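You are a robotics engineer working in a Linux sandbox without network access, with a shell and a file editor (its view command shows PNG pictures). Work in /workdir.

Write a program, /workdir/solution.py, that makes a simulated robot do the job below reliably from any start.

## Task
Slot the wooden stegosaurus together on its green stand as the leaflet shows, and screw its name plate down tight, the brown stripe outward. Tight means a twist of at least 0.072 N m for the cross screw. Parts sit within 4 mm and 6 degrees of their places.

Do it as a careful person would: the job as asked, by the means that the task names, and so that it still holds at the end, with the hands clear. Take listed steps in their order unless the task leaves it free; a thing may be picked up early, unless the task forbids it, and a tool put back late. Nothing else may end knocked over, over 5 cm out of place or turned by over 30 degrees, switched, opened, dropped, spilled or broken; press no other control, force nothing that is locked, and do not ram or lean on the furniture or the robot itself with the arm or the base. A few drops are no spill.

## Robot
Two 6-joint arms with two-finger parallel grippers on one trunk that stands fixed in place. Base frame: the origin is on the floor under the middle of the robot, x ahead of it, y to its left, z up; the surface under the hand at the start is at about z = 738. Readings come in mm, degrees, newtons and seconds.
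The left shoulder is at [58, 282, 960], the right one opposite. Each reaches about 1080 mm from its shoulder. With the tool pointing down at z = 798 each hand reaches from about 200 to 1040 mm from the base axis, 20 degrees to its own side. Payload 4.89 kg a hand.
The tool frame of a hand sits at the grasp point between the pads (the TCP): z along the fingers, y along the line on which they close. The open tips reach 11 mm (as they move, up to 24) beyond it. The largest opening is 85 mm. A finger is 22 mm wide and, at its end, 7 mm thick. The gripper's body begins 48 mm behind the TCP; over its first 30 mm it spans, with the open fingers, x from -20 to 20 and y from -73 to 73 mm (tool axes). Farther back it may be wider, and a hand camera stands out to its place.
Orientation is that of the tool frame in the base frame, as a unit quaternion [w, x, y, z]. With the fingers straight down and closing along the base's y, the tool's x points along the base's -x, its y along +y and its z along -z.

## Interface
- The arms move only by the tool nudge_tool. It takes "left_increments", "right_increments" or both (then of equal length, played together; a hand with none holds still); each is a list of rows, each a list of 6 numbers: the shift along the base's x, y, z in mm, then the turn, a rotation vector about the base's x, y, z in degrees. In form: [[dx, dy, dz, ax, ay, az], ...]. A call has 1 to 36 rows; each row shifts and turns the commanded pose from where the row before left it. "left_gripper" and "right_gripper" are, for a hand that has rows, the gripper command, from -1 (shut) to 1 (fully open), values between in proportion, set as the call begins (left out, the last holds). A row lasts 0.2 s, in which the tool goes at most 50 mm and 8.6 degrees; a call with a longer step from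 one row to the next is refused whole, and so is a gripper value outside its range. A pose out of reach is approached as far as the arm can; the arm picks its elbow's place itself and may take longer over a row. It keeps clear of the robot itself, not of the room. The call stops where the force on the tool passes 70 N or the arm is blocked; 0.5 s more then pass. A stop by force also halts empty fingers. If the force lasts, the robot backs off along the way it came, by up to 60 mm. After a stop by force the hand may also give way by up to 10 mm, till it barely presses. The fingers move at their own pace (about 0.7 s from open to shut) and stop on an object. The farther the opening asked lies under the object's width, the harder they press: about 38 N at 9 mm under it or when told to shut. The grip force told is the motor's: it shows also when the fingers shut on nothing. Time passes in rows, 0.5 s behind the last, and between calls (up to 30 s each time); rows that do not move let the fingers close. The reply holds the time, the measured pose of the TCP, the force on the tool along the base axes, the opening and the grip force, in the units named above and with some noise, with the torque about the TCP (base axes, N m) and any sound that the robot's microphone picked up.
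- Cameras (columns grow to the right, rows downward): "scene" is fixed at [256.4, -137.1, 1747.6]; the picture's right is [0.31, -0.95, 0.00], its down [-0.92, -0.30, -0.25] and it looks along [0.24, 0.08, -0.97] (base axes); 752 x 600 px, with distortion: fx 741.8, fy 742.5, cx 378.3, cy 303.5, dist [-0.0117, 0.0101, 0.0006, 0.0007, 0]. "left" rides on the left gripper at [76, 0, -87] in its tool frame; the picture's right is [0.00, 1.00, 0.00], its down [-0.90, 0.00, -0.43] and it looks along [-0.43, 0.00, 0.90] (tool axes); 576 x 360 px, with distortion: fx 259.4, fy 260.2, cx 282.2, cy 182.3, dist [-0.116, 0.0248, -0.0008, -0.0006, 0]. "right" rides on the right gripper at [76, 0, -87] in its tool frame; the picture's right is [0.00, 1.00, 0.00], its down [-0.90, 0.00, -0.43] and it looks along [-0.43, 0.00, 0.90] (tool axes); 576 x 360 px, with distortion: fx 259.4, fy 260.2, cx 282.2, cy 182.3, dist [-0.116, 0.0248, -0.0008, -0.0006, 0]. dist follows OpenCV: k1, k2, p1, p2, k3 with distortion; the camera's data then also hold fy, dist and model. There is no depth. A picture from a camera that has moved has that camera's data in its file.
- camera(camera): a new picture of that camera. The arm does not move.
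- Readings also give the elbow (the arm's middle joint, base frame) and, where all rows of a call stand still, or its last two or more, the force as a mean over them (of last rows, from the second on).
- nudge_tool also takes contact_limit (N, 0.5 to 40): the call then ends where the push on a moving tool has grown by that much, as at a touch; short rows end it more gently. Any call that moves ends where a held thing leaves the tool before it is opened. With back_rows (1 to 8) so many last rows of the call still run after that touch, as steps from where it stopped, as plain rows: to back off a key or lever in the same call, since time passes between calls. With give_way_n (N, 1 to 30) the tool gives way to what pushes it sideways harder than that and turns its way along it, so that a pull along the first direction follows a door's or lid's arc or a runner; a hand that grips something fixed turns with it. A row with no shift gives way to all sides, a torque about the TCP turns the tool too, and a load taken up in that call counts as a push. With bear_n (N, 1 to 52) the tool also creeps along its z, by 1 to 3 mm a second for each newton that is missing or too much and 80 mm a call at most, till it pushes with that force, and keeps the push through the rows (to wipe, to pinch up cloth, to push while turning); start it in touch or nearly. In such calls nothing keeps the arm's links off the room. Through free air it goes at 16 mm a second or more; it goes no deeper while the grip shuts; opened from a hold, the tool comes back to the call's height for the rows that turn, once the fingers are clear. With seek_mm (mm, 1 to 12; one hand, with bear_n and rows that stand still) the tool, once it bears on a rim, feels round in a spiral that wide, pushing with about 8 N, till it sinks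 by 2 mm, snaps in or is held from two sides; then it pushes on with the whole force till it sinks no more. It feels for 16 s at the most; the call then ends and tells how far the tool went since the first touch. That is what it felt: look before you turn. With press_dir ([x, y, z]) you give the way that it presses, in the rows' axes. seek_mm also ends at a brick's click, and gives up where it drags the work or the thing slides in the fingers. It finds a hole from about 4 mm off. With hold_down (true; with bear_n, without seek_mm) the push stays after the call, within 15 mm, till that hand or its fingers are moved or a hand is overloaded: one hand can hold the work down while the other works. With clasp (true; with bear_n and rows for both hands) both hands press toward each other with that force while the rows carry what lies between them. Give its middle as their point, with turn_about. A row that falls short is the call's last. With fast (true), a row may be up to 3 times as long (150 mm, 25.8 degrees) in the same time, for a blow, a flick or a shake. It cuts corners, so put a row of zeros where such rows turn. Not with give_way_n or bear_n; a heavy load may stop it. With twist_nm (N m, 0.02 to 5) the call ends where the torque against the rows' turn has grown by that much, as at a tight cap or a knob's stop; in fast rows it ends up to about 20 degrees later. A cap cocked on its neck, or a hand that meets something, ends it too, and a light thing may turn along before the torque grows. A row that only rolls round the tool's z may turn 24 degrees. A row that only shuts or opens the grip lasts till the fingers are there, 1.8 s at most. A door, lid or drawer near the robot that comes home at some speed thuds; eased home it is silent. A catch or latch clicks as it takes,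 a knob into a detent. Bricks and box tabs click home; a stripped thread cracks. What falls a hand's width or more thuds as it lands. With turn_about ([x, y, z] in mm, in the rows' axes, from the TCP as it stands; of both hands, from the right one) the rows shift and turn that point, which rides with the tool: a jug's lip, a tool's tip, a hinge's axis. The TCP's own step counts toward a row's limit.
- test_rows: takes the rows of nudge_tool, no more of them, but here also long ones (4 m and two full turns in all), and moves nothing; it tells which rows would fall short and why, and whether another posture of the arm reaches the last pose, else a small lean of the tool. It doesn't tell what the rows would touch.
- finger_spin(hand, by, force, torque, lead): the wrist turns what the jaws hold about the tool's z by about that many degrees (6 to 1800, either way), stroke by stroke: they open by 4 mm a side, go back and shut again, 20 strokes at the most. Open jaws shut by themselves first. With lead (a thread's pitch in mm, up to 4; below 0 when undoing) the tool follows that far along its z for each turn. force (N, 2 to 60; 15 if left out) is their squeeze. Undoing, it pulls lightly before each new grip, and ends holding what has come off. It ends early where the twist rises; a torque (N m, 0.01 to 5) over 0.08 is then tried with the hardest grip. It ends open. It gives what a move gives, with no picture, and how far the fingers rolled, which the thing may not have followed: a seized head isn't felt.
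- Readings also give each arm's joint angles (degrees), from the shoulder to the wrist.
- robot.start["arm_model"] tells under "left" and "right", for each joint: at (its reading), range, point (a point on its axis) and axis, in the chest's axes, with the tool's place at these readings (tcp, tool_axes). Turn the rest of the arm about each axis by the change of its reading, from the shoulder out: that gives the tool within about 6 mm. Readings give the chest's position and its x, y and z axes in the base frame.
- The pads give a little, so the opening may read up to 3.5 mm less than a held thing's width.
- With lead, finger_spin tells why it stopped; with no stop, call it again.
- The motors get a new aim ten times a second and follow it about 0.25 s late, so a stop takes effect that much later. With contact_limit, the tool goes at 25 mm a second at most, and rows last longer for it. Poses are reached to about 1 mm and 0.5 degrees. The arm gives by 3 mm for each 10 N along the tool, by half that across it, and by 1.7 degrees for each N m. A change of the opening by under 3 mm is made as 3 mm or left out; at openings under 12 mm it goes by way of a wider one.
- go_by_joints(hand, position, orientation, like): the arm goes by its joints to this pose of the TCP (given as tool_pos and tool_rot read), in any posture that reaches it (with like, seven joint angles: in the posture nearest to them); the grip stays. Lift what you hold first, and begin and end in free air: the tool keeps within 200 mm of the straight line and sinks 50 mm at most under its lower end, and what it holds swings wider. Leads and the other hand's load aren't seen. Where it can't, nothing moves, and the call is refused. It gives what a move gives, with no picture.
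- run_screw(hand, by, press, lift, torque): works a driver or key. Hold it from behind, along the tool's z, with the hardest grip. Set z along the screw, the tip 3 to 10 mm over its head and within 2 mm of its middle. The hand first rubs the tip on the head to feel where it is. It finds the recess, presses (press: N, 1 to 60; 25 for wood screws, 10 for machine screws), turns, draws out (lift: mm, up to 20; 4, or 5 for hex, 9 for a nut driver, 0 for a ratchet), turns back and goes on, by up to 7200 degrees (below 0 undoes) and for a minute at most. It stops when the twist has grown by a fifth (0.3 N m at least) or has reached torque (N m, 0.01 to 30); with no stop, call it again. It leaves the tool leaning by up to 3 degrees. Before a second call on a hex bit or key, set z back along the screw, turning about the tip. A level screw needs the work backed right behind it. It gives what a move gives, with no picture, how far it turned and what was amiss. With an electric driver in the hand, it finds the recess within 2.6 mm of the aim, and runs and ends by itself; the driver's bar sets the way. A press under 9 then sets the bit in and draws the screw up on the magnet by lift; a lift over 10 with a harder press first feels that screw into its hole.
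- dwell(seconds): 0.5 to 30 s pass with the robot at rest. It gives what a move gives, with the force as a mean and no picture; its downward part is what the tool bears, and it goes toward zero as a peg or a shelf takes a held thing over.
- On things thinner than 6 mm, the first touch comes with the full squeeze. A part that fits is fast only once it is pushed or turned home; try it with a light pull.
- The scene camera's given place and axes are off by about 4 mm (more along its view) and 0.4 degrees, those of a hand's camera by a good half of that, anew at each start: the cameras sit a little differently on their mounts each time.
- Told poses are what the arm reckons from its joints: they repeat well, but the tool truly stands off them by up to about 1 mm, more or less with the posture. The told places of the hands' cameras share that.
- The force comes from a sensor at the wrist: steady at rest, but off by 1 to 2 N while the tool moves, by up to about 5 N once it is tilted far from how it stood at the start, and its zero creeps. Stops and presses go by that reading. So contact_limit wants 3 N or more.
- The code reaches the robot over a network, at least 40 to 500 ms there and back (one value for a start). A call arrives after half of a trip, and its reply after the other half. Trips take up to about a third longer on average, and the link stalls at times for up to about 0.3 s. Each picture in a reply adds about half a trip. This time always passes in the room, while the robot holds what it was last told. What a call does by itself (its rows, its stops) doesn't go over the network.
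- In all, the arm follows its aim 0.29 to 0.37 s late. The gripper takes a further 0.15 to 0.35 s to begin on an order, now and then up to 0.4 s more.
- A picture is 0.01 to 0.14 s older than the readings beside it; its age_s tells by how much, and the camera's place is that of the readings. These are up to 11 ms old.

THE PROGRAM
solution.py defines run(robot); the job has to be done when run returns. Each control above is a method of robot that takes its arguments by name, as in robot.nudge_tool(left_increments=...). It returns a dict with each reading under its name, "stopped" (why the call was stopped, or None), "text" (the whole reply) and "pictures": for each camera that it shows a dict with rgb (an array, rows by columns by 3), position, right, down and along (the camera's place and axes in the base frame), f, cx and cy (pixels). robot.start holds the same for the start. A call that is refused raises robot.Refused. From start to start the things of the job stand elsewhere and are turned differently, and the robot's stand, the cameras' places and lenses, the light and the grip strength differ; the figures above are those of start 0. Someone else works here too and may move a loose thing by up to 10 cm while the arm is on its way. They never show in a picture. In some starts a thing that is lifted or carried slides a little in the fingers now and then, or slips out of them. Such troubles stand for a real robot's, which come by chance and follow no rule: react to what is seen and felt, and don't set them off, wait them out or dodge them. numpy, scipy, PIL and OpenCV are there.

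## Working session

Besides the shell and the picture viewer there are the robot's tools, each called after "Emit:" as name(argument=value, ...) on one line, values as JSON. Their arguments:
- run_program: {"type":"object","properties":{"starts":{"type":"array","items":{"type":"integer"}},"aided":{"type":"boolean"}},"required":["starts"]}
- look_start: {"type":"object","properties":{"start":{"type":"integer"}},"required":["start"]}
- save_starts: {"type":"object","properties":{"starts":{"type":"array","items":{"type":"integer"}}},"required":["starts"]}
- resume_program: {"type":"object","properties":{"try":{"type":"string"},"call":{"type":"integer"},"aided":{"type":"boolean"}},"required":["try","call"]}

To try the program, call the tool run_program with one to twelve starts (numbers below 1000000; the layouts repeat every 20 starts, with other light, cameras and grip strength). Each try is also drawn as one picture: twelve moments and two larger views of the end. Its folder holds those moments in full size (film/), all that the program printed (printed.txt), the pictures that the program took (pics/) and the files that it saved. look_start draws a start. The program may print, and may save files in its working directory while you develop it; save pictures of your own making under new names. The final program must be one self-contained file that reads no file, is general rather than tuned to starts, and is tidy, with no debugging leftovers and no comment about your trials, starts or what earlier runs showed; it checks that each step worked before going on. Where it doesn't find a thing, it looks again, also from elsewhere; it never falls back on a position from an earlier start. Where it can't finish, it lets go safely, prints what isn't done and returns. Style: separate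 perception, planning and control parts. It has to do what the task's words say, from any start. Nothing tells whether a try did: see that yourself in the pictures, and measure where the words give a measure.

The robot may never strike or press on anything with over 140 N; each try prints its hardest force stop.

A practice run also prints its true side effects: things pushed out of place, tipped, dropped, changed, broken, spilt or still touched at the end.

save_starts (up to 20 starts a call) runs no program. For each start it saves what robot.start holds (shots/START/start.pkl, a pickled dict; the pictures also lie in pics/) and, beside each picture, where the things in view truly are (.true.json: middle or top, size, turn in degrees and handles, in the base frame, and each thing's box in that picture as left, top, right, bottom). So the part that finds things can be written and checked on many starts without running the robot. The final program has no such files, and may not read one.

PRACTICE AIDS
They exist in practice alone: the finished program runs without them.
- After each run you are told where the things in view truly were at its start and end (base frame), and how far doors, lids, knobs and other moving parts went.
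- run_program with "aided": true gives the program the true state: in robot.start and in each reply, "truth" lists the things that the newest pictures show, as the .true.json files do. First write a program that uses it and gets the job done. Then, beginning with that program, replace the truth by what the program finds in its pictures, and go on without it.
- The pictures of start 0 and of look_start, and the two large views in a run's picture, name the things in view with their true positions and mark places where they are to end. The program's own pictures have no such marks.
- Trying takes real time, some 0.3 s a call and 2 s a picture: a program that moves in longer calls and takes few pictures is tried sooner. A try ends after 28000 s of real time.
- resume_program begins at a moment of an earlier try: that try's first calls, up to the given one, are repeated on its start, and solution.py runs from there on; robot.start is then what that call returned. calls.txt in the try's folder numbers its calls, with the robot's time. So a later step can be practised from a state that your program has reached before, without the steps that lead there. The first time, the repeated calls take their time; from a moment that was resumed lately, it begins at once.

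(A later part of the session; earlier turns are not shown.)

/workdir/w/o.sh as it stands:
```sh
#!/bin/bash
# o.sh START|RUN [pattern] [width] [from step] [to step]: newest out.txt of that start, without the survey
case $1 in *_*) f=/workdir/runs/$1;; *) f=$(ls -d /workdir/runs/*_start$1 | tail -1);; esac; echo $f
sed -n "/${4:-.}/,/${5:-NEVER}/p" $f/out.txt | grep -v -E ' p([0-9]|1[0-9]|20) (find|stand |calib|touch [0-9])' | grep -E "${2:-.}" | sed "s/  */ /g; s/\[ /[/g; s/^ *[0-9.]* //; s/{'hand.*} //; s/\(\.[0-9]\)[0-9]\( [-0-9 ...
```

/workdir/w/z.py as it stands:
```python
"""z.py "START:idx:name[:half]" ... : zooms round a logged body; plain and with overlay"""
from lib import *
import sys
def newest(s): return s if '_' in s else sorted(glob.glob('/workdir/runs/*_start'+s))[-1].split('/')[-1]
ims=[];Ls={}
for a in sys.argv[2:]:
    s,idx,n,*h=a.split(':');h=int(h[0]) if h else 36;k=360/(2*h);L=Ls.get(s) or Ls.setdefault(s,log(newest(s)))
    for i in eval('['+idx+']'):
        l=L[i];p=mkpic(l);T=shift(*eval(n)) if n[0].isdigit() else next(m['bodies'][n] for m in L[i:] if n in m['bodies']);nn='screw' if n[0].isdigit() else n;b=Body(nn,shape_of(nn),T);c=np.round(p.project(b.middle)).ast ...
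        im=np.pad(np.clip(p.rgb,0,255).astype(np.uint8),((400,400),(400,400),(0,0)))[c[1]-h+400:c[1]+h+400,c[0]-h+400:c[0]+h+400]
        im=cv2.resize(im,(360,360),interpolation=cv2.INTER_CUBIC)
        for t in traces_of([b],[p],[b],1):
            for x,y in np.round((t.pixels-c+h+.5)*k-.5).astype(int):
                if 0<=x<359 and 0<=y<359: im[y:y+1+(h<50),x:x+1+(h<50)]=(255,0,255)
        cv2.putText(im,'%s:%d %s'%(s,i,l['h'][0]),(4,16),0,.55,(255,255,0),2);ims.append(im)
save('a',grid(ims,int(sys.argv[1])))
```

```bash
cd /workdir/w; ./o.sh 70 "STEP|TROUBLE|DROP|plan|from under|drag|any hold|stopover|bear|TRUTH backbone" 150 "STEP fit backbone" "STEP fit tail" | head -90; ./o.sh 72 "." 170 "STEP fit head" | head -50
```

```text
/workdir/runs/054_start70
c230 p56 STEP fit backbone
c230 p56 plan backbone right [14.0 0.0 80.6 | 180.0 0.0 180.0] 0.00
c240 p57 DROP backbone [683.6 -73.8 835.3 | -0.1 -0.0 90.9] [-0.4 19.5 72.7 | -0.1 -0.0 -0.1]
c242 p57 TROUBLE the backbone isn't where it was
c244 p57 STEP fit backbone
c260 p63 bear backbone right [0.0 -0.1 89.3 | 179.3 0.4 -125.9] [1.0 -0.0 -10.6] [-2.4 -1.8 16.2]
c267 p66 TROUBLE the backbone isn't home
c268 p66 STEP fit backbone
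c268 p66 plan backbone left [14.0 0.0 80.6 | 180.0 0.0 0.0] 0.00
c293 p75 STEP fit red rib
c293 p75 plan red rib right [0.0 0.0 84.4 | 180.0 0.0 -90.0] 0.50
c303 p76 DROP red rib [687.1 -85.8 883.0 | -0.5 0.1 -81.1] [-11.7 18.9 119.9 | -0.5 0.1 -172.0]
c305 p76 TROUBLE the red rib isn't where it was
c307 p76 STEP fit red rib
c319 p82 plan red rib right [0.0 0.0 87.4 | 180.0 0.0 -90.0] 1.00
c349 p89 bear red rib right [0.3 -0.1 88.2 | 177.8 0.7 -96.5] [0.9 0.4 -19.4] [-0.7 -1.4 15.6]
c356 p92 TROUBLE the red rib isn't home
c356 p92 STEP fit red rib
c356 p92 plan red rib left [0.0 0.0 84.4 | 180.0 0.0 -90.0] 0.50
c375 p97 STEP fit orange rib
c375 p97 plan orange rib right [0.0 0.0 101.4 | 180.0 0.0 90.0] 0.00
c389 p100 DROP orange rib [688.9 -81.3 888.3 | 1.9 -0.4 90.8] [-0.4 16.5 125.5 | 1.9 -0.3 0.3]
c391 p100 TROUBLE the orange rib isn't where it was
c392 p100 STEP fit orange rib
c397 p100 bear backbone right [-31.9 0.3 108.8 | -177.8 -0.0 173.0] [1.1 -0.5 -13.7] [-0.9 -1.6 15.8]
c420 p109 bear orange rib right [0.1 -1.0 108.1 | 174.5 1.8 -154.6] [0.5 -0.2 -23.1] [-0.1 -0.7 12.9]
c427 p112 TROUBLE the orange rib isn't home
c427 p112 STEP fit orange rib
c427 p112 plan orange rib right [0.0 0.0 101.4 | 180.0 0.0 -90.0] 0.00
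c451 p117 bear orange rib right [0.1 -1.6 108.0 | 178.3 9.1 -94.9] [0.6 0.5 -10.6] [0.8 -1.1 16.1]
c458 p120 TROUBLE the orange rib isn't home
c458 p120 STEP fit orange rib
c458 p120 plan orange rib left [0.0 0.0 101.4 | 180.0 0.0 -90.0] 0.00
c484 p125 bear orange rib right [0.3 -1.5 108.1 | 177.6 8.7 -93.5] [0.1 -0.1 -8.6] [0.2 -0.3 14.6]
c491 p128 TROUBLE the orange rib isn't home
c492 p128 STEP fit orange rib
c492 p128 plan orange rib right [0.0 0.0 101.4 | 180.0 0.0 -90.0] 0.00
c510 p133 STEP fit yellow rib
c510 p133 plan yellow rib left [0.0 0.0 92.4 | 180.0 0.0 90.0] 0.00
c524 p136 DROP yellow rib [687.0 -48.2 890.0 | 3.9 -0.4 91.0] [32.3 19.3 127.6 | 3.9 -0.4 0.6]
c526 p136 TROUBLE the yellow rib isn't where it was
c527 p136 STEP fit yellow rib
c545 p142 bear yellow rib right [0.8 0.4 99.1 | 177.4 -5.0 -124.9] [0.7 0.1 -13.9] [2.1 0.9 13.9]
c552 p145 TROUBLE the yellow rib isn't home
c552 p145 STEP fit yellow rib
c552 p145 plan yellow rib right [0.0 0.0 92.4 | 180.0 0.0 90.0] 0.00
c581 p154 bear stand left [-3.5 -40.3 18.0 | -139.8 0.0 53.0] [0.5 0.3 -11.9] [-0.4 2.9 17.1]
c612 p161 bear stand left [-3.5 -40.2 18.0 | -139.8 0.0 52.5] [0.4 0.4 -11.6] [-4.3 2.6 18. ]
c644 p172 bear yellow rib right [0.0 -0.1 99.2 | -179.4 -0.9 84.4] [0.7 1.6 -15.5] [0.1 2.2 13. ]
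c651 p175 STEP fit blue rib
c655 p175 bear backbone right [-0.8 0.0 123.5 | -176.1 2.5 -126.5] [0.6 -0.0 -10.8] [0.1 -0.6 16.1]
c673 p179 TROUBLE the backbone isn't home
c674 p179 STEP fit blue rib
c679 p179 bear backbone right [-0.8 0.2 123.5 | 175.3 0.5 83.2] [0.8 2.0 -10.2] [-0.7 0.7 15.4]
c697 p183 TROUBLE the backbone isn't home
c698 p183 STEP fit blue rib
c703 p183 bear backbone right [-0.8 0.1 123.8 | 175.4 0.1 83.2] [1.1 1.6 -10.4] [-0.1 0.1 15.6]
c721 p187 TROUBLE the backbone isn't home
c722 p187 STEP fit blue rib
c727 p187 bear backbone right [-0.8 0.1 123.7 | 175.4 0.1 83.2] [1.7 0.9 -10.4] [-0.6 2. 14.9]
c745 p191 TROUBLE the backbone isn't home
c746 p191 STEP fit blue rib
c751 p191 bear backbone right [-0.8 0.0 123.1 | 175.4 -0.2 83.1] [0.4 0.8 -9.9] [0. 0.5 17. ]
c769 p195 TROUBLE the backbone isn't home
c770 p195 STEP fit tail spikes
/workdir/runs/054_start72
c625 p160 STEP fit head
c625 p160 plan head left [4.0 0.0 29.2 | 180.0 0.0 0.0] 0.00
c629 p161 hover head 0.78 [724.4 177.4 740.2 | -0.1 0.0 108.6] [-5.1 1.1 0.0 | -0.1 0.0 3.8]
c629 p161 TRUTH saur head [724 177 752] y109 t0 rel[-147. 8. -5.]
c632 p161 grasp head 21.9 22 [0.8 -1.4 -0.6]
c632 p161 from under [-2.6 14.7 25. ]
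c638 p163 sighted [-0.3 -0.0 0.1 | -0.0 1.8 -0.0] [0.6 0.4 0.5 0.6 0.6 0.5] [1.8 -0.1 0.2 | -0.7 -0.3 -0.1]
c638 p163 DROP head [735.5 169.0 842.4 | -2.1 1.5 -88.1] [-138.3 18.2 86.1 | -2.0 1.6 0.0]
c640 p163 TROUBLE the head isn't where it was
c641 p163 STEP fit head
c648 p166 TRUTH saur head [676 212 750] y0 t157 rel[-183. -39. -7.]
c648 p166 tumbled head 0.3 0.48 [671.8 201.1 751.0 | -92.6 -11.9 -2.8]
c648 p166 tumbled head 0.2 0.48 [675.6 201.6 741.8 | 82.3 -5.1 178.3]
c648 p166 tumbled head 0.2 0.48 [675.2 222.5 754.4 | 95.3 23.2 4.3]
c648 p166 tumbled head 0.2 0.48 [676.4 222.2 742.6 | -91.2 -5.3 174.8]
c648 p166 tumbled head 0.2 0.48 [681.5 225.8 746.1 | -171.8 -79.8 -95.7]
c648 p166 tumbled head 0.2 0.48 [682.1 200.7 765.1 | -82.2 77.8 9.0]
c648 p166 tumbled head 0.2 0.48 [682.8 202.1 743.5 | 32.4 -84.9 -121.3]
c648 p166 tumbled head 0.5 0.48 [674.1 211.8 741.0 | -1.0 1.3 -1.2]
c648 p166 tumbled head 0.6 0.48 [671.2 212.1 759.9 | 179.4 -21.2 0.1]
c648 p166 tumbled head 0.4 0.61 [675.4 211.6 757.3 | 178.2 3.3 178.9]
c648 p166 tumbled head 0.4 0.61 [678.7 212.2 739.7 | -0.9 20.8 179.2]
c648 p166 find head 0.61 [671.2 212.1 759.9 | 179.4 -21.2 0.1]
c657 p169 TRUTH saur head [676 212 750] y0 t157 rel[-183. -39. -7.]
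c657 p169 tumbled head 0.3 0.56 [674.0 222.0 750.1 | 86.5 -17.8 2.3]
c657 p169 tumbled head 0.3 0.56 [676.6 200.9 750.1 | 90.7 24.4 -179.3]
c657 p169 tumbled head 0.3 0.56 [676.7 222.9 750.1 | -90.1 23.7 179.9]
c657 p169 tumbled head 0.3 0.56 [674.1 201.0 751.3 | -90.1 -17.7 -0.9]
c657 p169 tumbled head 0.2 0.56 [675.2 222.6 752.8 | 93.4 15.6 1.7]
c657 p169 tumbled head 0.3 0.56 [676.8 223.0 750.8 | -92.4 24.6 178.4]
c657 p169 tumbled head 0.2 0.56 [676.1 200.8 745.7 | 87.9 -5.7 179.4]
c657 p169 tumbled head 0.5 0.56 [671.3 212.0 759.9 | 179.2 -21.9 -0.0]
c657 p169 tumbled head 0.4 0.56 [675.6 211.6 741.1 | -0.8 -3.8 -0.9]
c657 p169 tumbled head 0.4 0.56 [679.3 212.2 740.7 | -2.6 20.6 179.4]
c657 p169 tumbled head 0.3 0.56 [676.2 211.4 759.6 | 177.6 4.3 -179.9]
c657 p169 find head 0.56 [671.4 212.0 759.9 | 179.4 -21.2 -0.1]
c657 p169 stopover left [7.3 0.0 -2.8 | 0.0 12.0 180.0] [640.2 195.5 760.2 | 179.4 -21.2 -0.1]
c660 p170 hover head 0.64 [671.2 211.5 760.0 | 179.4 -21.2 -0.7] [-0.1 0.4 -0.1 | -0.2 -0.0 0.5]
c660 p170 TRUTH saur head [676 212 750] y0 t157 rel[-183. -39. -7.]
c662 p170 TROUBLE the head isn't where it was
c664 p170 STEP fit head
c670 p173 TRUTH saur head [676 212 750] y0 t157 rel[-183. -39. -7.]
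c670 p173 tumbled head 0.3 0.41 [673.6 222.2 749.0 | 86.3 -17.1 2.0]
c670 p173 tumbled head 0.3 0.41 [676.7 201.4 750.1 | -88.1 -21.6 -0.7]
c670 p173 tumbled head 0.3 0.41 [676.5 200.8 752.7 | 92.6 -5.4 178.7]
c670 p173 tumbled head 0.3 0.41 [676.9 201.6 750.2 | 87.3 22.6 179.6]
c670 p173 tumbled head 0.2 0.41 [680.3 200.3 765.1 | -88.4 66.8 1.4]
c670 p173 tumbled head 0.3 0.41 [674.7 222.6 750.7 | 91.2 15.9 0.7]
c670 p173 tumbled head 0.3 0.41 [667.7 222.1 762.8 | -104.8 83.6 164.8]
```

```bash
cd /workdir/w; ./o.sh 72 "." 170 "STEP fit head" | grep -v tumbled | tail -n +19 | head -50; grep -n -E "^ *(66[0-4])[ :]" ../runs/054_start72/calls.txt | cut -c1-260; tail -n 3 ../runs/054_start72/calls.log | cut -c1-300; python z.py 3 "72:169,172,178:head:80"
```

```text
c662 p170 TROUBLE the head isn't where it was
c664 p170 STEP fit head
c670 p173 TRUTH saur head [676 212 750] y0 t157 rel[-183. -39. -7.]
c670 p173 find head 0.57 [670.7 211.9 759.5 | 177.7 -21.6 1.0]
c676 p176 TRUTH saur head [676 212 750] y0 t157 rel[-183. -39. -7.]
c676 p176 find head 0.54 [670.9 212.0 759.4 | 177.7 -21.6 0.9]
c676 p176 stopover right [7.3 0.0 -2.8 | 0.0 12.0 180.0] [629.3 -204.0 760.4 | 177.7 -21.6 0.9]
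c680 p177 hover head 0.58 [671.8 211.2 759.4 | 177.7 -21.6 0.0] [0.8 0.7 0.3 | -0.3 -0.0 0.8]
c680 p177 TRUTH saur head [676 212 750] y0 t157 rel[-183. -39. -7.]
c682 p177 TROUBLE the head isn't where it was
c685 p177 STEP fit head
c692 p180 TRUTH saur head [676 212 750] y0 t157 rel[-183. -39. -7.]
c692 p180 find head 0.58 [671.0 212.0 759.0 | 178.0 -20.9 0.8]
c698 p183 TRUTH saur head [676 212 750] y0 t157 rel[-183. -39. -7.]
c698 p183 find head 0.58 [671.0 212.0 759.3 | 178.0 -20.9 0.4]
c698 p183 any hold left [21.0 0.7 -21.5 | -1.9 20.9 179.6]
c701 p184 hover head 0.50 [672.1 211.7 759.3 | 178.0 -20.9 -0.0] [0.9 0.3 0.4 | -0.1 -0.0 0.4]
c701 p184 TRUTH saur head [676 212 750] y0 t157 rel[-183. -39. -7.]
c707 p184 grasp head 21.9 22.00 [-0.6 -1.1 -1.5]
c721 p187 TRUTH saur head [643 -121 750] y-151 t157 rel[148. -83. -7.]
c721 p187 find head 0.68 [647.1 -118.6 759.5 | -179.3 -20.9 -149.9]
c727 p190 TRUTH saur head [643 -121 750] y-151 t157 rel[148. -83. -7.]
c727 p190 find head 0.67 [647.0 -118.9 759.2 | -179.3 -20.9 -150.3]
c727 p190 TROUBLE no hand can take the head there
c729 p190 STEP fit head
c729 p190 stopover right [7.3 0.0 -2.8 | 0.0 -12.0 0.0] [634.5 -200.4 760.2 | -179.3 -20.9 -105.3]
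c732 p191 hover head 0.86 [646.6 -118.8 759.2 | -179.3 -20.9 -150.6] [0.2 0.2 0.1 | -0.1 -0.0 0.3]
c732 p191 TRUTH saur head [643 -121 750] y-151 t157 rel[148. -83. -7.]
c734 p191 TROUBLE the head isn't where it was
c737 p191 FAILED head
c737 p191 cpu 444.62
660:660 1643.3 s camera
661:661 1645.0 s nudge_tool
662:662 1648.0 s nudge_tool
663:663 1649.3 s nudge_tool
664:664 1651.8 s nudge_tool
c735 nudge_tool left {'left_increments': [0.0, 0.0, 0.0, 0.0, 0.0, 0.0, 1], 'left_gripper': 0.43294117647058816} [430.3, 480.5, 1079.6] [0.4, -1.2, -1.3] [0.15, 0.08, -0.03] 61.2 None None
c736 nudge_tool right {'right_increments': [0.0, 0.0, 0.0, 0.0, 0.0, 0.0, 1], 'right_gripper': 0.12705882352941167} [641.3, -121.9, 765.3] [-0.4, -0.8, 2.0] [0.13, -0.1, 0.02] 47.6 None None
c737 nudge_tool right {'right_increments': [-0.3, 0.2, 30.5, -0.0, 0.1, -0.1, 9], 'contact_limit': 15.0} [641.4, -121.6, 796.0] [-0.8, -0.8, 0.8] [0.1, -0.13, 0.0] 47.6 None None
```

View /workdir/w/a.png

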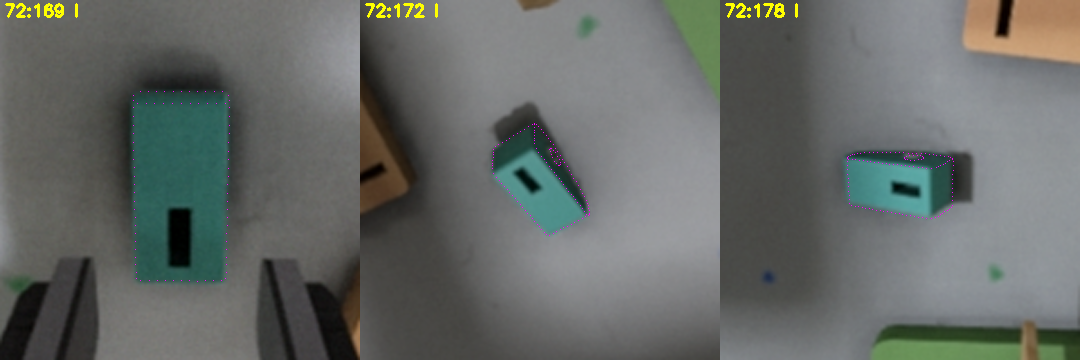

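```bash
cd /workdir/w; grep -E "^c(661|662|663|733|734) " ../runs/054_start72/calls.log | cut -c1-300; grep -n "def finger_reach" -A6 src/20_shapes.py; grep -n "def hand_blocks" -A22 src/20_shapes.py;  grep -n "def settle" -A16 src/50_control.py; grep -E "table" ../runs/054_start72/out.txt | head -3
```

```text
c661 nudge_tool left {'left_increments': [-1.8, 0.1, -11.9, -0.1, 0.0, -0.5, 4], 'contact_limit': 4.0} [676.3, 211.9, 793.7] [-0.7, -1.8, -0.7] [0.22, -0.1, 0.07] 34.9 None None
c662 nudge_tool left {'left_increments': [0.2, -0.2, -27.9, -0.0, 0.0, -0.0, 11], 'contact_limit': 4.0} [676.6, 212.1, 765.3] [-0.1, -0.9, -0.7] [0.14, 0.02, 0.01] 34.9 stopped in row 11 (left hand): the force on the tool changed by as much as was asked; the commanded pose now lies on the row's line
c663 nudge_tool left {'left_increments': [0.0, 0.0, 0.0, 0.0, 0.0, 0.0, 1], 'left_gripper': 0.12705882352941167} [676.6, 212.1, 765.3] [0.2, -0.5, -1.1] [0.06, 0.02, 0.0] 47.9 None None
c733 nudge_tool right {'right_increments': [-0.3, -0.1, -12.6, 0.0, -0.0, -0.4, 4], 'contact_limit': 4.0} [641.7, -121.9, 790.8] [-0.7, -0.2, 1.6] [0.04, -0.13, 0.02] 34.9 None None
c734 nudge_tool right {'right_increments': [0.1, -0.2, -26.9, 0.0, 0.0, 0.0, 10], 'contact_limit': 4.0} [641.2, -122.0, 765.3] [-0.5, -0.7, 2.3] [0.11, -0.11, 0.01] 34.9 stopped in row 10 (right hand): the force on the tool changed by as much as was asked; the commanded pose now lies on the row's li
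337:def finger_reach(opening):
338-    """How far the finger tips stand beyond the TCP: they swing forward as they close."""
339-    return float(np.sqrt(57.5 ** 2 - (opening / 2 - 5.6) ** 2) - 33.0)
340-
341-
342-def bar(start, end, width, depth):
343-    """A block from one point to another, that wide along x and that deep across."""
350:def hand_blocks(opening):
351-    """The gripper in its tool frame: the two pads first, the camera last."""
352-    tip, inner = finger_reach(opening), opening / 2
353-    knuckle, heel = (0, inner + 7.6, tip - 44.5), (0, inner + 25.6, tip - 51)
354-    crank = (0, np.interp(opening, [0, 22, 50, 85], [54, 60, 64, 64]), np.interp(opening, [0, 85], [-62, -87]))
355-    finger = [Block(np.eye(4), [-11, inner, tip - 37.5], [11, inner + 7, tip]),
356-              Block(np.eye(4), [-8, inner + 7, tip - 42], [8, inner + 13, tip - 6]),
357-              bar(knuckle, heel, 28, 13), bar(knuckle, (0, 13.2, -77.5), 39, 13), bar(heel, crank, 28, 14)]
358-    blocks = [block.moved(side) for block in finger for side in (np.eye(4), turn(z=180))]
359-    return blocks + [Block(np.eye(4), [-19, -38, -102], [19, 38, -48]),
360-                     Block(np.eye(4), [-10, -crank[1], -92], [10, crank[1], crank[2]]),
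361-                     Block(np.eye(4), [-39, -39, -300], [39, 39, -100]),
362-                     Block(np.eye(4), [-59, -20, -122], [-25, 20, -78]),
363-                     Block(np.eye(4), [39, -15, -126], [99, 15, -82])]
364-
365-
366-def finger_tips(opening):
367-    shape, tip = Shape(None, 2.0), finger_reach(opening)
368-    for side in (1, -1):
369-        shape.prism(rectangle(FINGER_WIDTH, 5.1, 0, side * (opening / 2 + 3.75)), tip - 37.5, tip - 1)
370-    return shape.done()
371-
372-
102:    def settle(self, goal, way=-UP):
103-        """Gets in line with the goal and comes to it along this way; tells whether a touch ended that."""
104-        left = (goal[:3, 3] - self.pose[:3, 3]) @ way
105-        return self.feel(shift(*(-0.7 * left * way)) @ goal) or self.feel(goal, 3.0)
106-
107-    def bear(self, force, stroke=np.zeros(3), **options):
108-        """Pushes down with that force, and meanwhile slides by the stroke."""
109-        aim, count = shift(*stroke) @ self.aim, max(3, int(norm(stroke) / 1.5))
110-        if not self.play([np.r_[stroke / count, 0, 0, 0]] * count + [np.zeros(6)] * 3, bear_n=force, press_dir=[0, 0, -1], **options):
111-            self.aim = raised(aim, self.pose[2, 3] - aim[2, 3] - self.GIVE * self.force[2])
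112-
113-    def unpin(self):
114-        if self.pinning:
115-            self.move(*self.retreat, step=10.0)
116-
117-    def grasp(self, part, grip):
118-        """Shuts the fingers, which square the part between them, and tells whether they hold it."""
```

```bash
cd /workdir/w; ./o.sh 70 "." 200 "c552 p145 STEP" "c674 p179" | cut -c1-170 | head -70
```

```text
/workdir/runs/054_start70
c552 p145 STEP fit yellow rib
c552 p145 plan yellow rib right [0.0 0.0 92.4 | 180.0 0.0 90.0] 0.00
c555 p146 hover yellow rib 0.72 [683.6 -45.1 829.1 | 5.4 -4.3 91.0] [0.0 -1.1 0.1 | 0.0 -0.0 0.0]
c555 p146 TRUTH ellow rib [687 -49 874] y90 t9 rel[31. 18. 111.]
c558 p146 grasp yellow rib 4.9 5.00 [1.8 -0.5 0.4]
c564 p148 sighted [-0.8 2.2 0.4 | 1.3 0.2 -0.0] [0.7 0.4 0.5 0.5 0.5 0.6] [0.5 -0.5 0.6 | -1.0 -0.4 0.0]
c566 p150 sighted [0.0 0.3 0.6 | 1.1 -0.0 -0.0] [0.7 0.5 0.5 0.5 0.5 0.6] [0.6 -0.6 0.6 | -1.1 -0.4 0.0]
c568 p150 sidled -0.0 [6, -6] [2.4 5.8 13.5 | 8.7 -3.7 -0.3] [-0.7 -0.5 -1.8]
c571 p152 sighted [0.2 -0.0 -0.7 | -0.8 -0.0 0.0] [0.7 0.5 0.5 0.5 0.5 0.5] [0.9 -0.4 0.7 | -0.4 -0.3 0.0]
c571 p152 pushed [2.5 3.4 12.4 | 7.2 -3.7 -1.1] [-0.8 -0.2 -1.5]
c573 p152 sidled 1.5 [6, -6] [2.3 3.7 12.9 | 7.4 -3.4 -1.2] [-1.3 -0.3 -0.4]
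c576 p154 sighted [0.5 -0.1 -0.3 | -0.0 -0.0 -0.0] [0.7 0.4 0.5 0.5 0.5 0.5] [0.8 -0.2 1.0 | 0.1 -0.5 -0.2]
c576 p154 pushed [2.4 3.2 11.1 | 6.7 -3.4 -1.1] [-1.9 0. 0.6]
c581 p154 bear stand left [-3.5 -40.3 18.0 | -139.8 0.0 53.0] [0.5 0.3 -11.9] [-0.4 2.9 17.1]
c582 p154 rub 1 [2.6 3.3 10.5 | 6.7 -3.1 -1.1] [-2.9 -1.9 6.6]
c583 p154 rub 2 [4.2 3.5 10.3 | 6.7 -3.1 -1.0] [-2.5 -3.1 5.9]
c584 p154 rub 3 [5.2 3.2 9.8 | 6.7 -3.0 -1.0] [-3.2 -3. 8.5]
c585 p154 rub 4 [6.3 3.2 9.8 | 6.8 -2.8 -1.0] [-3.4 -5.5 5.6]
c586 p154 rub 5 [6.7 2.6 9.5 | 6.6 -2.8 -1.0] [-2.8 -6.7 7.1]
c587 p154 eased [6.7 2.6 9.4 | 6.7 -2.9 -1.0] [-3. -4.2 7.1]
c593 p157 sighted [-0.6 0.6 -0.0 | 0.1 0.2 0.0] [0.6 0.5 0.5 0.5 0.5 0.6] [4.3 -0.1 0.6 | -0.0 -0.3 0.1]
c594 p157 sidled -1.5 [6, -6] [2.4 3.3 9.9 | 7.3 -2.9 -1.2] [-2.2 -0.5 -0.8]
c597 p159 sighted [0.0 -0.4 0.7 | 0.4 -0.0 -0.0] [0.7 0.5 0.5 0.5 0.5 0.6] [1.9 -1.7 0.7 | -2.4 -0.4 -0.3]
c597 p159 pushed [1.9 4.5 9.8 | 10.2 -2.6 -0.0] [-1.6 -0.2 -0.3]
c601 p159 sidled 3.0 [6, -6] [2.0 9.4 10.7 | 10.1 -2.6 -0.0] [-1. 1.1 -0.7]
c604 p161 sighted [0.1 -0.3 -0.2 | -0.1 -0.0 0.0] [0.7 0.5 0.5 0.5 0.5 0.6] [0.7 -0.4 0.9 | -1.6 -0.5 0.3]
c604 p161 pushed [1.3 3.9 9.3 | 9.2 -2.2 -1.2] [-1.3 0.8 -0.1]
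c605 p161 pressed [1.3 3.6 9.2 | 9.2 -2.1 -1.1] [-1.1 0.9 -0.8]
c606 p161 pressed [1.2 3.4 9.0 | 9.4 -2.0 -1.0] [-1.1 0.3 -0.4]
c607 p161 pressed [1.2 3.5 9.0 | 9.2 -2.1 -0.8] [-0.5 1.4 -0.3]
c612 p161 bear stand left [-3.5 -40.2 18.0 | -139.8 0.0 52.5] [0.4 0.4 -11.6] [-4.3 2.6 18. ]
c620 p164 sighted [0.5 0.6 -0.0 | -0.1 -0.2 0.0] [0.7 0.4 0.6 0.4 0.3 0.1] [1.4 -1.4 11.6 | -1.4 -0.6 -0.7]
c623 p166 sighted [0.0 0.0 -0.0 | -0.0 -0.0 -0.0] [0.7 0.4 0.6 0.4 0.3 0.1] [1.3 -1.6 11.7 | -1.6 -0.8 -0.6]
c625 p166 sidled 0.0 [6, -6] [-0.2 -0.4 18.4 | 0.0 0.1 1.1] [-0.5 -1.4 0.6]
c628 p168 sighted [-0.4 -0.0 -0.0 | 0.2 0.0 -0.0] [0.7 0.5 0.6 0.5 0.5 0.6] [0.6 0.7 11.8 | -0.7 -0.7 -0.2]
c628 p168 pushed [0.2 -3.4 12.3 | -0.6 0.0 0.6] [-0.3 -0.8 4.3]
c630 p168 sidled -1.5 [6, -6] [0.3 -2.2 11.3 | -1.1 0.1 0.6] [-0.9 -0.4 -0.4]
c633 p170 sighted [0.0 -0.4 0.1 | -0.1 0.0 -0.0] [0.7 0.5 0.6 0.5 0.4 0.5] [-2.0 0.4 10.3 | -0.3 1.0 -0.3]
c633 p170 pushed [1.9 -2.1 9.4 | -1.1 -1.6 0.4] [-0.8 -0.9 -1.9]
c634 p170 pressed [2.4 -2.2 0.2 | -1.1 -1.5 0.4] [-0.1 0. 0.7]
c638 p172 seated yellow rib 0.64 [3.3 -0.6 5.4 | -0.8 -4.4 -0.2] backbone 0.57 [-4.5 0.4 6.8 | -0.1 4.0 -0.3]
c638 p172 TRUTH ellow rib [680 -43 870] y92 t1 rel[32. 19. 107.]; backbone [680 -64 841] y91 t4 rel[11. 20. 78.]
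c644 p172 bear yellow rib right [0.0 -0.1 99.2 | -179.4 -0.9 84.4] [0.7 1.6 -15.5] [0.1 2.2 13. ]
c651 p175 inspected backbone 0.58 [-5.5 0.9 6.3 | 0.2 4.6 -0.4]
c651 p175 inspected yellow rib 0.52 [2.7 -0.1 1.3 | -0.0 -2.6 -0.1]
c651 p175 STEP fit blue rib
c655 p175 bear backbone right [-0.8 0.0 123.5 | -176.1 2.5 -126.5] [0.6 -0.0 -10.8] [0.1 -0.6 16.1]
c662 p178 inspected short legs 0.56 [0.1 0.2 -0.1 | -0.1 -1.5 -0.0]
c662 p178 inspected tall legs 0.54 [0.1 0.0 -0.0 | -0.0 -1.6 0.0]
c662 p178 inspected backbone 0.57 [-5.1 1.1 6.3 | 1.1 4.5 0.0]
c662 p178 inspected orange rib 0.48 [0.0 -0.6 0.7 | -0.7 -0.3 -0.3]
c662 p178 inspected yellow rib 0.51 [2.6 -0.1 1.8 | -0.0 -2.5 0.1]
c662 p178 inspected red rib 0.56 [2.1 -0.1 0.5 | -0.7 -2.7 -0.7]
c666 p179 hover orange rib 0.69 [679.1 -79.8 817.0 | -1.8 -4.7 -89.0] [0.1 -1.0 -0.0 | 0.0 0.1 -0.3]
c666 p179 TRUTH range rib [681 -75 866] y-89 t5 rel[0. 19. 103.]
c669 p179 grasp orange rib 4.9 5.00 [-0.4 0.2 0.3]
c673 p179 TROUBLE the backbone isn't home
c674 p179 STEP fit blue rib
```

```bash
cd /workdir/w; cat src/50_control.py
```

```text
# ======================================================================================
# Control: moving the arms
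# ======================================================================================

class Trouble(Exception):
    """A step didn't work out."""


class Missing(Trouble):
    """A thing isn't where it was taken to be."""

    def __init__(self, body):
        super().__init__(f"the {body.name} isn't where it was")
        body.lost = True


class Arm(Hand):
    """A hand that can be moved. Its aim is the commanded pose, which the measured one scatters about."""

    GIVE = 0.4

    def __init__(self, side, robot):
        super().__init__(side, robot.start)
        self.robot, self.partner = robot, None
        self.aim, self.ordered, self.retreat = self.pose, self.width, []

    @property
    def pinning(self):
        """Whether the hand holds something down; it then knows its retreat."""
        return bool(self.retreat)

    def call(self, control, **arguments):
        try:
            reply = getattr(self.robot, control)(**arguments)
        except self.robot.Refused as refusal:
            raise Trouble(f"{control} was refused: {refusal}") from refusal
        self.read(reply)
        self.aim, self.retreat = self.pose, []
        for arm in (self, self.partner):
            load, stopped = arm.load, reply["stopped"] or ""
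            if load and (reply[f"{arm.side}_width"] < 1.5 or ("left the tool" in stopped and f"{arm.partner.side} hand" not in stopped)):
                arm.read(reply)
                arm.load = arm.hold = arm.bound = None
                raise Missing(load)
        return reply

    def play(self, rows, opening=None, **options):
        """Plays rows of increments, and tells why they were stopped, or None."""
        if opening is not None:
            self.ordered = opening
            options[f"{self.side}_gripper"] = float(np.clip(2 * opening / FULL_OPENING - 1, -1, 1))
        rows = np.array(rows, float).tolist()
        for first in range(0, len(rows), 36):
            stopped = self.call("nudge_tool", **{f"{self.side}_increments": rows[first:first + 36]}, **options)["stopped"]
            if stopped:
                return stopped
        return None

    def follow(self, corners, step=42.0, **options):
        """Goes through these poses on straight lines, and tells why it was stopped, or None."""
        poses = [self.aim]
        for corner in corners:
            if len(poses) == 1 or max(gap(poses[-1], corner)) > 0.01:
                poses += self.chain.way(poses[-1], corner, step, 8.0)
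        told = [pose @ inverse(self.offset) for pose in poses]
        rows = [np.r_[b[:3, 3] - a[:3, 3], rotation_between(a, b)] for a, b in zip(told, told[1:])]
        stopped = self.play(rows + [np.zeros(6)] * (len(rows) > 1), **options)
        reached = min(poses, key=lambda pose: sum(gap(pose, self.pose))) if stopped else poses[-1]
        if is_near(reached, self.pose, 1.5, 0.8):
            self.aim = blend(reached, self.pose, 0.25)
        elif not stopped and norm(self.force) > 4:
            self.aim = reached
        return stopped

    def move(self, *corners, **options):
        """Goes through free air."""
        stopped = self.follow(corners, **options)
        if stopped or not is_near(self.pose, corners[-1], 8, 4):
            raise Trouble(f"the {self.side} arm didn't get there ({stopped or 'it fell short'})")

    def lift(self, height=Carry.LIFT):
        self.move(raised(self.pose, height), step=10.0)

    def weigh(self):
        aim = self.aim
        self.call("dwell", seconds=0.8)
        self.aim = aim
        return self.force

    def set_fingers(self, opening):
        if max(abs(opening - self.width), abs(opening - self.ordered)) > 1.5:
            aim = self.aim
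            if not self.play([np.zeros(6)], opening):
                self.aim = aim

    def feel(self, goal, step=5.0, limit=4.0):
        """Goes gently toward the goal, and tells whether a touch ended that."""
        return bool(self.follow([goal], step, contact_limit=limit))

    def settle(self, goal, way=-UP):
        """Gets in line with the goal and comes to it along this way; tells whether a touch ended that."""
        left = (goal[:3, 3] - self.pose[:3, 3]) @ way
        return self.feel(shift(*(-0.7 * left * way)) @ goal) or self.feel(goal, 3.0)

    def bear(self, force, stroke=np.zeros(3), **options):
        """Pushes down with that force, and meanwhile slides by the stroke."""
        aim, count = shift(*stroke) @ self.aim, max(3, int(norm(stroke) / 1.5))
        if not self.play([np.r_[stroke / count, 0, 0, 0]] * count + [np.zeros(6)] * 3, bear_n=force, press_dir=[0, 0, -1], **options):
            self.aim = raised(aim, self.pose[2, 3] - aim[2, 3] - self.GIVE * self.force[2])

    def unpin(self):
        if self.pinning:
            self.move(*self.retreat, step=10.0)

    def grasp(self, part, grip):
        """Shuts the fingers, which square the part between them, and tells whether they hold it."""
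        if grip.low and grip.width > 15:
            self.set_fingers(grip.width - 2)
        self.set_fingers(0)
        note("grasp", part.name, self.width, grip.width, self.force) #DEV
        if not grip.holds_at(self.width):
            return False
        miss = inverse(part.pose @ grip.tool) @ self.pose
        self.hold = inverse(grip.tool @ shift(miss[0, 3], 0, miss[2, 3]) @ turn(y=rotation_between(np.eye(4), miss)[1]))
        self.load, self.gripped, part.pose, part.base = part, self.hold, self.pose @ self.hold, None
        return True

    def let_go(self, room=13.0):
        self.load = self.hold = self.bound = None
        self.set_fingers(self.width + room)


class Rig:
    """Both arms in their world."""

    def __init__(self, robot):
        self.robot = robot
        self.arms = left, right = Arm("left", robot), Arm("right", robot)
        left.partner, right.partner = right, left
        self.world = World(self.arms)

    def picture(self, arm):
        data = self.robot.camera(camera=arm.side)["pictures"][arm.side]
        return Picture(data, arm.correction, arm.screens(self.world.other(arm)))

    def free_arms(self):
        return [arm for arm in self.arms if not arm.load]

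    def make_room(self, arm, place):
        """Parks the other arm if it is near a place where this one has to work."""
        other = self.world.other(arm)
        if other.outward * (other.pose[1, 3] - place[1]) < 330:
            self.park(other)

    def step_out(self, arm):
        """Takes a hand from under or behind the other arm, and tells whether it was there."""
        way = Room(self.world, arm).way_out()
        if way:
            arm.move(*way)
        return bool(way)

    def park(self, arm, far=False):
        """Takes the arm out of the other one's way."""
        goal = self.world.parking(arm, far)
        while gap(arm.pose, goal)[0] > 20 and gap(arm.pose, self.world.parking(arm, far=True))[0] > 20:
            route = Room(self.world, arm).route(goal)
            if route:
                arm.move(*route)
            elif not self.step_out(arm):
                raise Trouble(f"the {arm.side} arm has no way out")

    def travel(self, arm, goal, **options):
        """Takes the arm to a pose by a free way; the other arm makes room if it has to."""
        route = Room(self.world, arm).route(goal)
        if not route and self.step_out(arm):
            route = Room(self.world, arm).route(goal)
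        for far in (False, True):
            if not route:
                self.park(self.world.other(arm), far)
                route = Room(self.world, arm).route(goal)
        if not route:
            raise Trouble(f"the {arm.side} arm has no free way")
        arm.move(*route, **options)

    def look(self, arm, points, stations, **options):
        """A list with a picture of the points from one of the stations; empty where none can be had."""
        goal = Room(self.world, arm).viewpoint(np.atleast_2d(points), stations, **options)
        if goal is None and self.step_out(arm):
            goal = Room(self.world, arm).viewpoint(np.atleast_2d(points), stations, **options)
        if goal is None:
            return []
        with contextlib.suppress(Trouble):
            self.travel(arm, goal)
        return [self.picture(arm)] if is_near(arm.pose, goal, 60, 15) else []

    def bear_on(self, arm, part, force):
        """Sets the shut fingers on top of a part, where they go on pushing; tells whether they do."""
        arm.set_fingers(0)
        self.step_out(arm)
        room = Room(self.world, arm)
        for entry, pose in itertools.islice(pressing_ways(room, part), 40):
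            if room.route(entry):
                self.travel(arm, entry)
                if not arm.feel(pose) and arm.feel(raised(pose, -26), 1.2, 4.0):
                    arm.bear(force, hold_down=True)
                    arm.retreat = [raised(arm.pose, 10), entry]
                else:
                    arm.move(raised(arm.pose, 10), entry, step=10.0)
                note("bear", part.name, arm.side, inverse(part.pose) @ pose @ shift(z=24), arm.pose[:3, 3] - pose[:3, 3], arm.force) #DEV
                break
        return arm.pinning

    def steady(self, arm, part):
        """Has the arm hold the work down against a push or a pull on the part, and tells whether it does."""
        anchors = [self.world.bodies[name] for name in ANCHORS.get(part.name, ("stand",)) if not arm.load]
        return arm.pinning or any(self.bear_on(arm, anchor, 18.0) for anchor in anchors)

    def brush(self, plate, side):
        """Sweeps the shut fingers over one end of the plate, on whose print a fallen screw can't be made out."""
        for arm, yaw in itertools.product(self.free_arms(), (90, -90)):
            start, end = (plate.pose @ pointing_down([side * x, 0, PLATE_HEIGHT + 1.5 + finger_reach(0)], yaw) for x in (-20, 56))
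            arm.set_fingers(0)
            if Room(self.world, arm, without=[plate, plate.root], alone=True).is_free(start, end, 3):
                self.travel(arm, raised(start, Carry.LIFT))
                if not arm.settle(start):
                    arm.feel(end, 3.0, 3.0)
                arm.lift()
                return

    def back_off(self):
        """After a mishap, takes the hands up from what they are at."""
        for arm in self.arms:
            arm.bound = None
            with contextlib.suppress(Trouble):
                arm.unpin()
                if not arm.load and 1.5 < arm.width < FULL_OPENING - 13:
                    arm.let_go()
                room = Room(self.world, arm)
                if room.clearance(arm.pose) < Room.MARGIN:
                    ways = [raised(arm.pose, 30), arm.pose @ shift(z=-30), raised(arm.pose, 15)]
                    arm.feel(next((pose for pose in ways if room.clearance(pose) > -3), ways[0]), 4.0, 15.0)
```

```bash
cd /workdir/runs; grep -c "didn't go in" 0{39,4?,5?}_*/out.txt | grep -v ":0"; grep -h "didn't go in" 0{39,4?,5?}_*/out.txt | sed 's/.*TROUBLE//' | sort | uniq -c; cd ../w; sed -n 290,500p src/65_fitting.py
```

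```text
044_start75/out.txt:1
045_start107/out.txt:2
054_start67/out.txt:4
054_start70/out.txt:1
      1  the backbone didn't go in
      2  the screw 2 didn't go in
      1  the short legs didn't go in
      4  the tall legs didn't go in

    FINGER_ROOM = 8.0

    def press(self):
        self.arm.follow([raised(self.arm.pose, max(0.0, TAIL_START - self.miss()[2]))])
        self.state("started") #DEV
        return True

    def finish(self):
        self.rig.bear_on(self.arm, self.part, 5.0 if self.levers else 14.0)
        self.arm.unpin()


class LegFitting(JointFitting):
    """The feet have no lead-in: leaning, they find the slot with one edge, which is then pushed to its wall and righted."""

    TAPS = spiral(0.42, 12)

    def leaning(self, side, angle, across=0.0, along=0.0, height=0.0):
        lean = about((side * BOARD / 2, 0, 0), turn(y=side * angle))
        return self.tool(self.seat.depth + height, shift(side * across, along) @ lean)

    def choose_lean(self):
        for angle, alone in itertools.product((25, 18, 12), (False, True)):
            room = Room(self.world, self.arm, alone=alone)
            for side in (1, -1):
                if all(room.clearance(self.leaning(side, angle, height=z), loaded=False) > Room.MARGIN for z in (-3, 8)):
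                    if alone:
                        self.rig.park(self.helper)
                    return side, angle
        return None

    def enter(self):
        choice = self.choose_lean()
        if not choice:
            return super().enter()
        side, angle = choice
        self.arm.move(self.leaning(side, angle, -1.7, 0, 7))
        for along in (0, 0.7, -0.7, 0, 1.4, -1.4):
            self.arm.feel(self.leaning(side, angle, -1.7, along, 2), 2.0)
            self.arm.feel(self.leaning(side, angle, -1.7, along, -4), 0.6, 3.0)
            _, along, height = self.miss((side * BOARD / 2, 0, 0)) - self.seat.depth * UP
            note("   tap", angle, along, height) #DEV
            if height > 2.5:
                return False
            if height < -0.036 * angle:
                break
        way = [(1, -0.7), (1, 0.3)] + [(1 - share, 1.3 + 1.2 * share) for share in np.linspace(0, 1, 11)]
        self.arm.follow([self.leaning(side, share * angle, across, along, height - 0.3) for share, across in way])
        self.arm.feel(raised(self.arm.aim, -7), 0.8, 9.0)
        self.state("rolled") #DEV
        return self.miss()[2] < self.seat.depth - 3


class BackboneFitting(NotchFitting):
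    """The legs rock in their slots, so the backbone is drawn along their tops, beside their notches, till they are in its own."""

    def offset(self, height, along, across=3.0, pitch=-0.8):
        return self.tool(self.seat.depth + height, shift(along, across) @ about((0, 0, self.seat.joint), turn(y=pitch)))

    def draw_out(self, height):
        """A pull would take the legs out of the stand."""
        if self.is_caught():
            raise Trouble("the backbone is stuck")
        super().draw_out(height)

    def start(self):
        if any(SEATS[legs.name].height(self.world, legs) > 2.5 for legs in self.mates):
            raise Trouble("the legs have come up in their slots")
        start = -4.5 - self.attempt
        self.arm.feel(self.offset(5, start), 2.0)
        self.arm.feel(self.offset(-4, start), 0.6, 3.0)
        self.state("touch") #DEV
        touch = self.miss()[2] - self.seat.depth
        way = [self.offset(touch - 0.8, start), self.offset(-0.7, -1), self.offset(-1, 3), self.offset(-2, 6)]
        self.arm.follow(way + [self.offset(-6, 4, 2.5, 0)], 0.7, contact_limit=14.0)
        self.state("swept") #DEV
        if self.miss()[2] > self.seat.depth - 2:
            return False
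        self.sight()
        self.arm.follow([self.offset(-11.5, 0, -0.8, 0), self.offset(-19, 0, -0.4, 0)], 0.7, contact_limit=10.0)
        self.sight()
        self.state("bridge") #DEV
        return True


class PlateFitting(Fitting):
    """The plate is only laid down, with its holes over those of the stand."""

    def watch(self):
        return []

    def enter(self):
        self.line_up(3)
        self.arm.feel(raised(self.arm.aim, -7), 0.6, 3.0)
        self.state("laid") #DEV
        return self.miss()[2] < 4

    def press(self):
        return True

    def finish(self):
        self.part.pose = self.goal()

    def shows_in(self, pictures):
        return super().shows_in(pictures) and stripe_contrast(self.part, pictures, self.world.besides()) > STRIPED


class ScrewFitting(Fitting):
    """The screw drops as far as its thread, which the fingers then start."""

    def watch(self):
        return []

    def sight(self, watching=None):
        """The shiny screw shows poorly, so the first taps go by how it was gripped."""
        super().sight()
        if not self.attempt:
            self.arm.hold = self.arm.gripped

    def enter(self):
        on_plate = apply(inverse(self.place), self.place[:3, 3] * (0.8, 1, 1))
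        self.arm.feel(self.tool(self.seat.depth + 6, shift(*on_plate)), 2.0)
        self.arm.feel(self.tool(0, shift(*on_plate)), 0.6, 3.0)
        self.state("gauge") #DEV
        self.arm.hold = self.arm.hold @ shift(z=self.seat.depth - self.miss()[2])
        self.arm.gripped, self.part.pose = self.arm.hold, self.arm.pose @ self.arm.hold
        hole = apply(inverse(self.goal()) @ self.mates[0].pose, (self.place[0, 3], 0, 0))
        if not self.sink_below(self.seat.depth, hole + spiral(0.8, 16)):
            return False
        middle = 0.8 * (self.miss() - hole)
        return self.sink_below(self.seat.depth - PLATE_HEIGHT, [*(middle + spiral(0.5, 18)), middle])

    def sink_below(self, level, places):
        """Taps at these places till the tip has passed a level: that of the plate's top, or that of the stand's."""
        for x, y, _ in places:
            if self.miss()[2] > level - 1.5:
                self.arm.follow([raised(self.arm.aim, 1.2), self.tool(level + 1.5, shift(x, y))], 3.0)
                self.arm.feel(self.tool(-3, shift(x, y)), 0.5, 3.0)
                self.state("tap") #DEV
        return self.miss()[2] <= level - 1.5

    def press(self):
        head = apply(self.part.pose, (SHANK_LENGTH - 0.5 - max(0.0, self.miss()[2])) * UP)
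        upright = frame(head + finger_reach(SCREW_HEAD) * UP, -UP, self.arm.pose[:3, 1])
        self.arm.let_go()
        if self.arm.chain.solve(upright) is not None and not self.arm.feel(upright, 2.0):
            self.arm.call("finger_spin", hand=self.arm.side, by=900, force=15, lead=THREAD_PITCH, torque=0.03)
        return True

    def shows_in(self, pictures):
        return is_filled(self.part.name, self.mates[0], pictures)


class Tightening(Fitting):
    """Works the screwdriver that an arm holds till a screw is tight."""

    TORQUE, RECESS_DEPTH, SUNK_IN_BARE_HOLE = 0.14, 4.0, 4.5

    def __init__(self, rig, arm, screw, goal):
        super().__init__(rig, arm, self.seat_on(screw), goal)
        self.screw = screw

    @staticmethod
    def seat_on(screw):
        return Seat("stand", raised(SEATS[screw.name].pose, SCREW_LENGTH - THREAD_DEPTH), 0, 25, (), turns=ANY_WAY)

    @staticmethod
    def has_slid(arm):
        """Whether the screwdriver's tip is too far from where the work needs it."""
        miss = arm.hold[:3, 3] - inverse(grips_of("screwdriver")[0].tool)[:3, 3]
        return norm(miss[:2]) > 6 or abs(miss[2]) > 12

    def slacken(self, free_torque):
        """Yields to the twist that is left, which would make the bit bind in the recess."""
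        for _ in range(3):
            twist = self.arm.torque[2] - free_torque
            if abs(twist) > 0.05:
                self.arm.follow([self.part.pose @ turn(z=1.5 * np.sign(twist)) @ inverse(self.arm.hold)])
                note("   slack", twist, self.arm.torque[2] - free_torque) #DEV

    def do(self):
        self.approach()
        for _ in range(8):
            self.hover(THREAD_DEPTH + 3)
            if self.has_slid(self.arm):
                raise Trouble("the screwdriver has slid in the fingers")
            self.rig.park(self.helper)
            self.arm.feel(self.tool(THREAD_DEPTH + 3), 2.0)
            free_torque = self.arm.torque[2]
            reply = self.arm.call("run_screw", hand=self.arm.side, by=2400, press=10, lift=4, torque=self.TORQUE)
            self.state("driven") #DEV
            stalled, sunk = "twist" in (reply["stopped"] or ""), -self.miss()[2] - self.RECESS_DEPTH
            self.slacken(free_torque)
            self.draw_out(THREAD_DEPTH + 5)
            note_truth("cross", "plate") #DEV
            if sunk > self.SUNK_IN_BARE_HOLE:
                break
            if stalled and sunk > -2:
                self.arm.bound = None
                return
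        self.screw.lost = True
        raise Trouble(f"the {self.screw.name} didn't get tight")


FITTINGS = {"name plate": PlateFitting, "screw 1": ScrewFitting, "screw 2": ScrewFitting, "screwdriver": Fitting,
            "short legs": LegFitting, "tall legs": LegFitting, "backbone": BackboneFitting, "tail spikes": TailFitting,
            "head": JointFitting}
```

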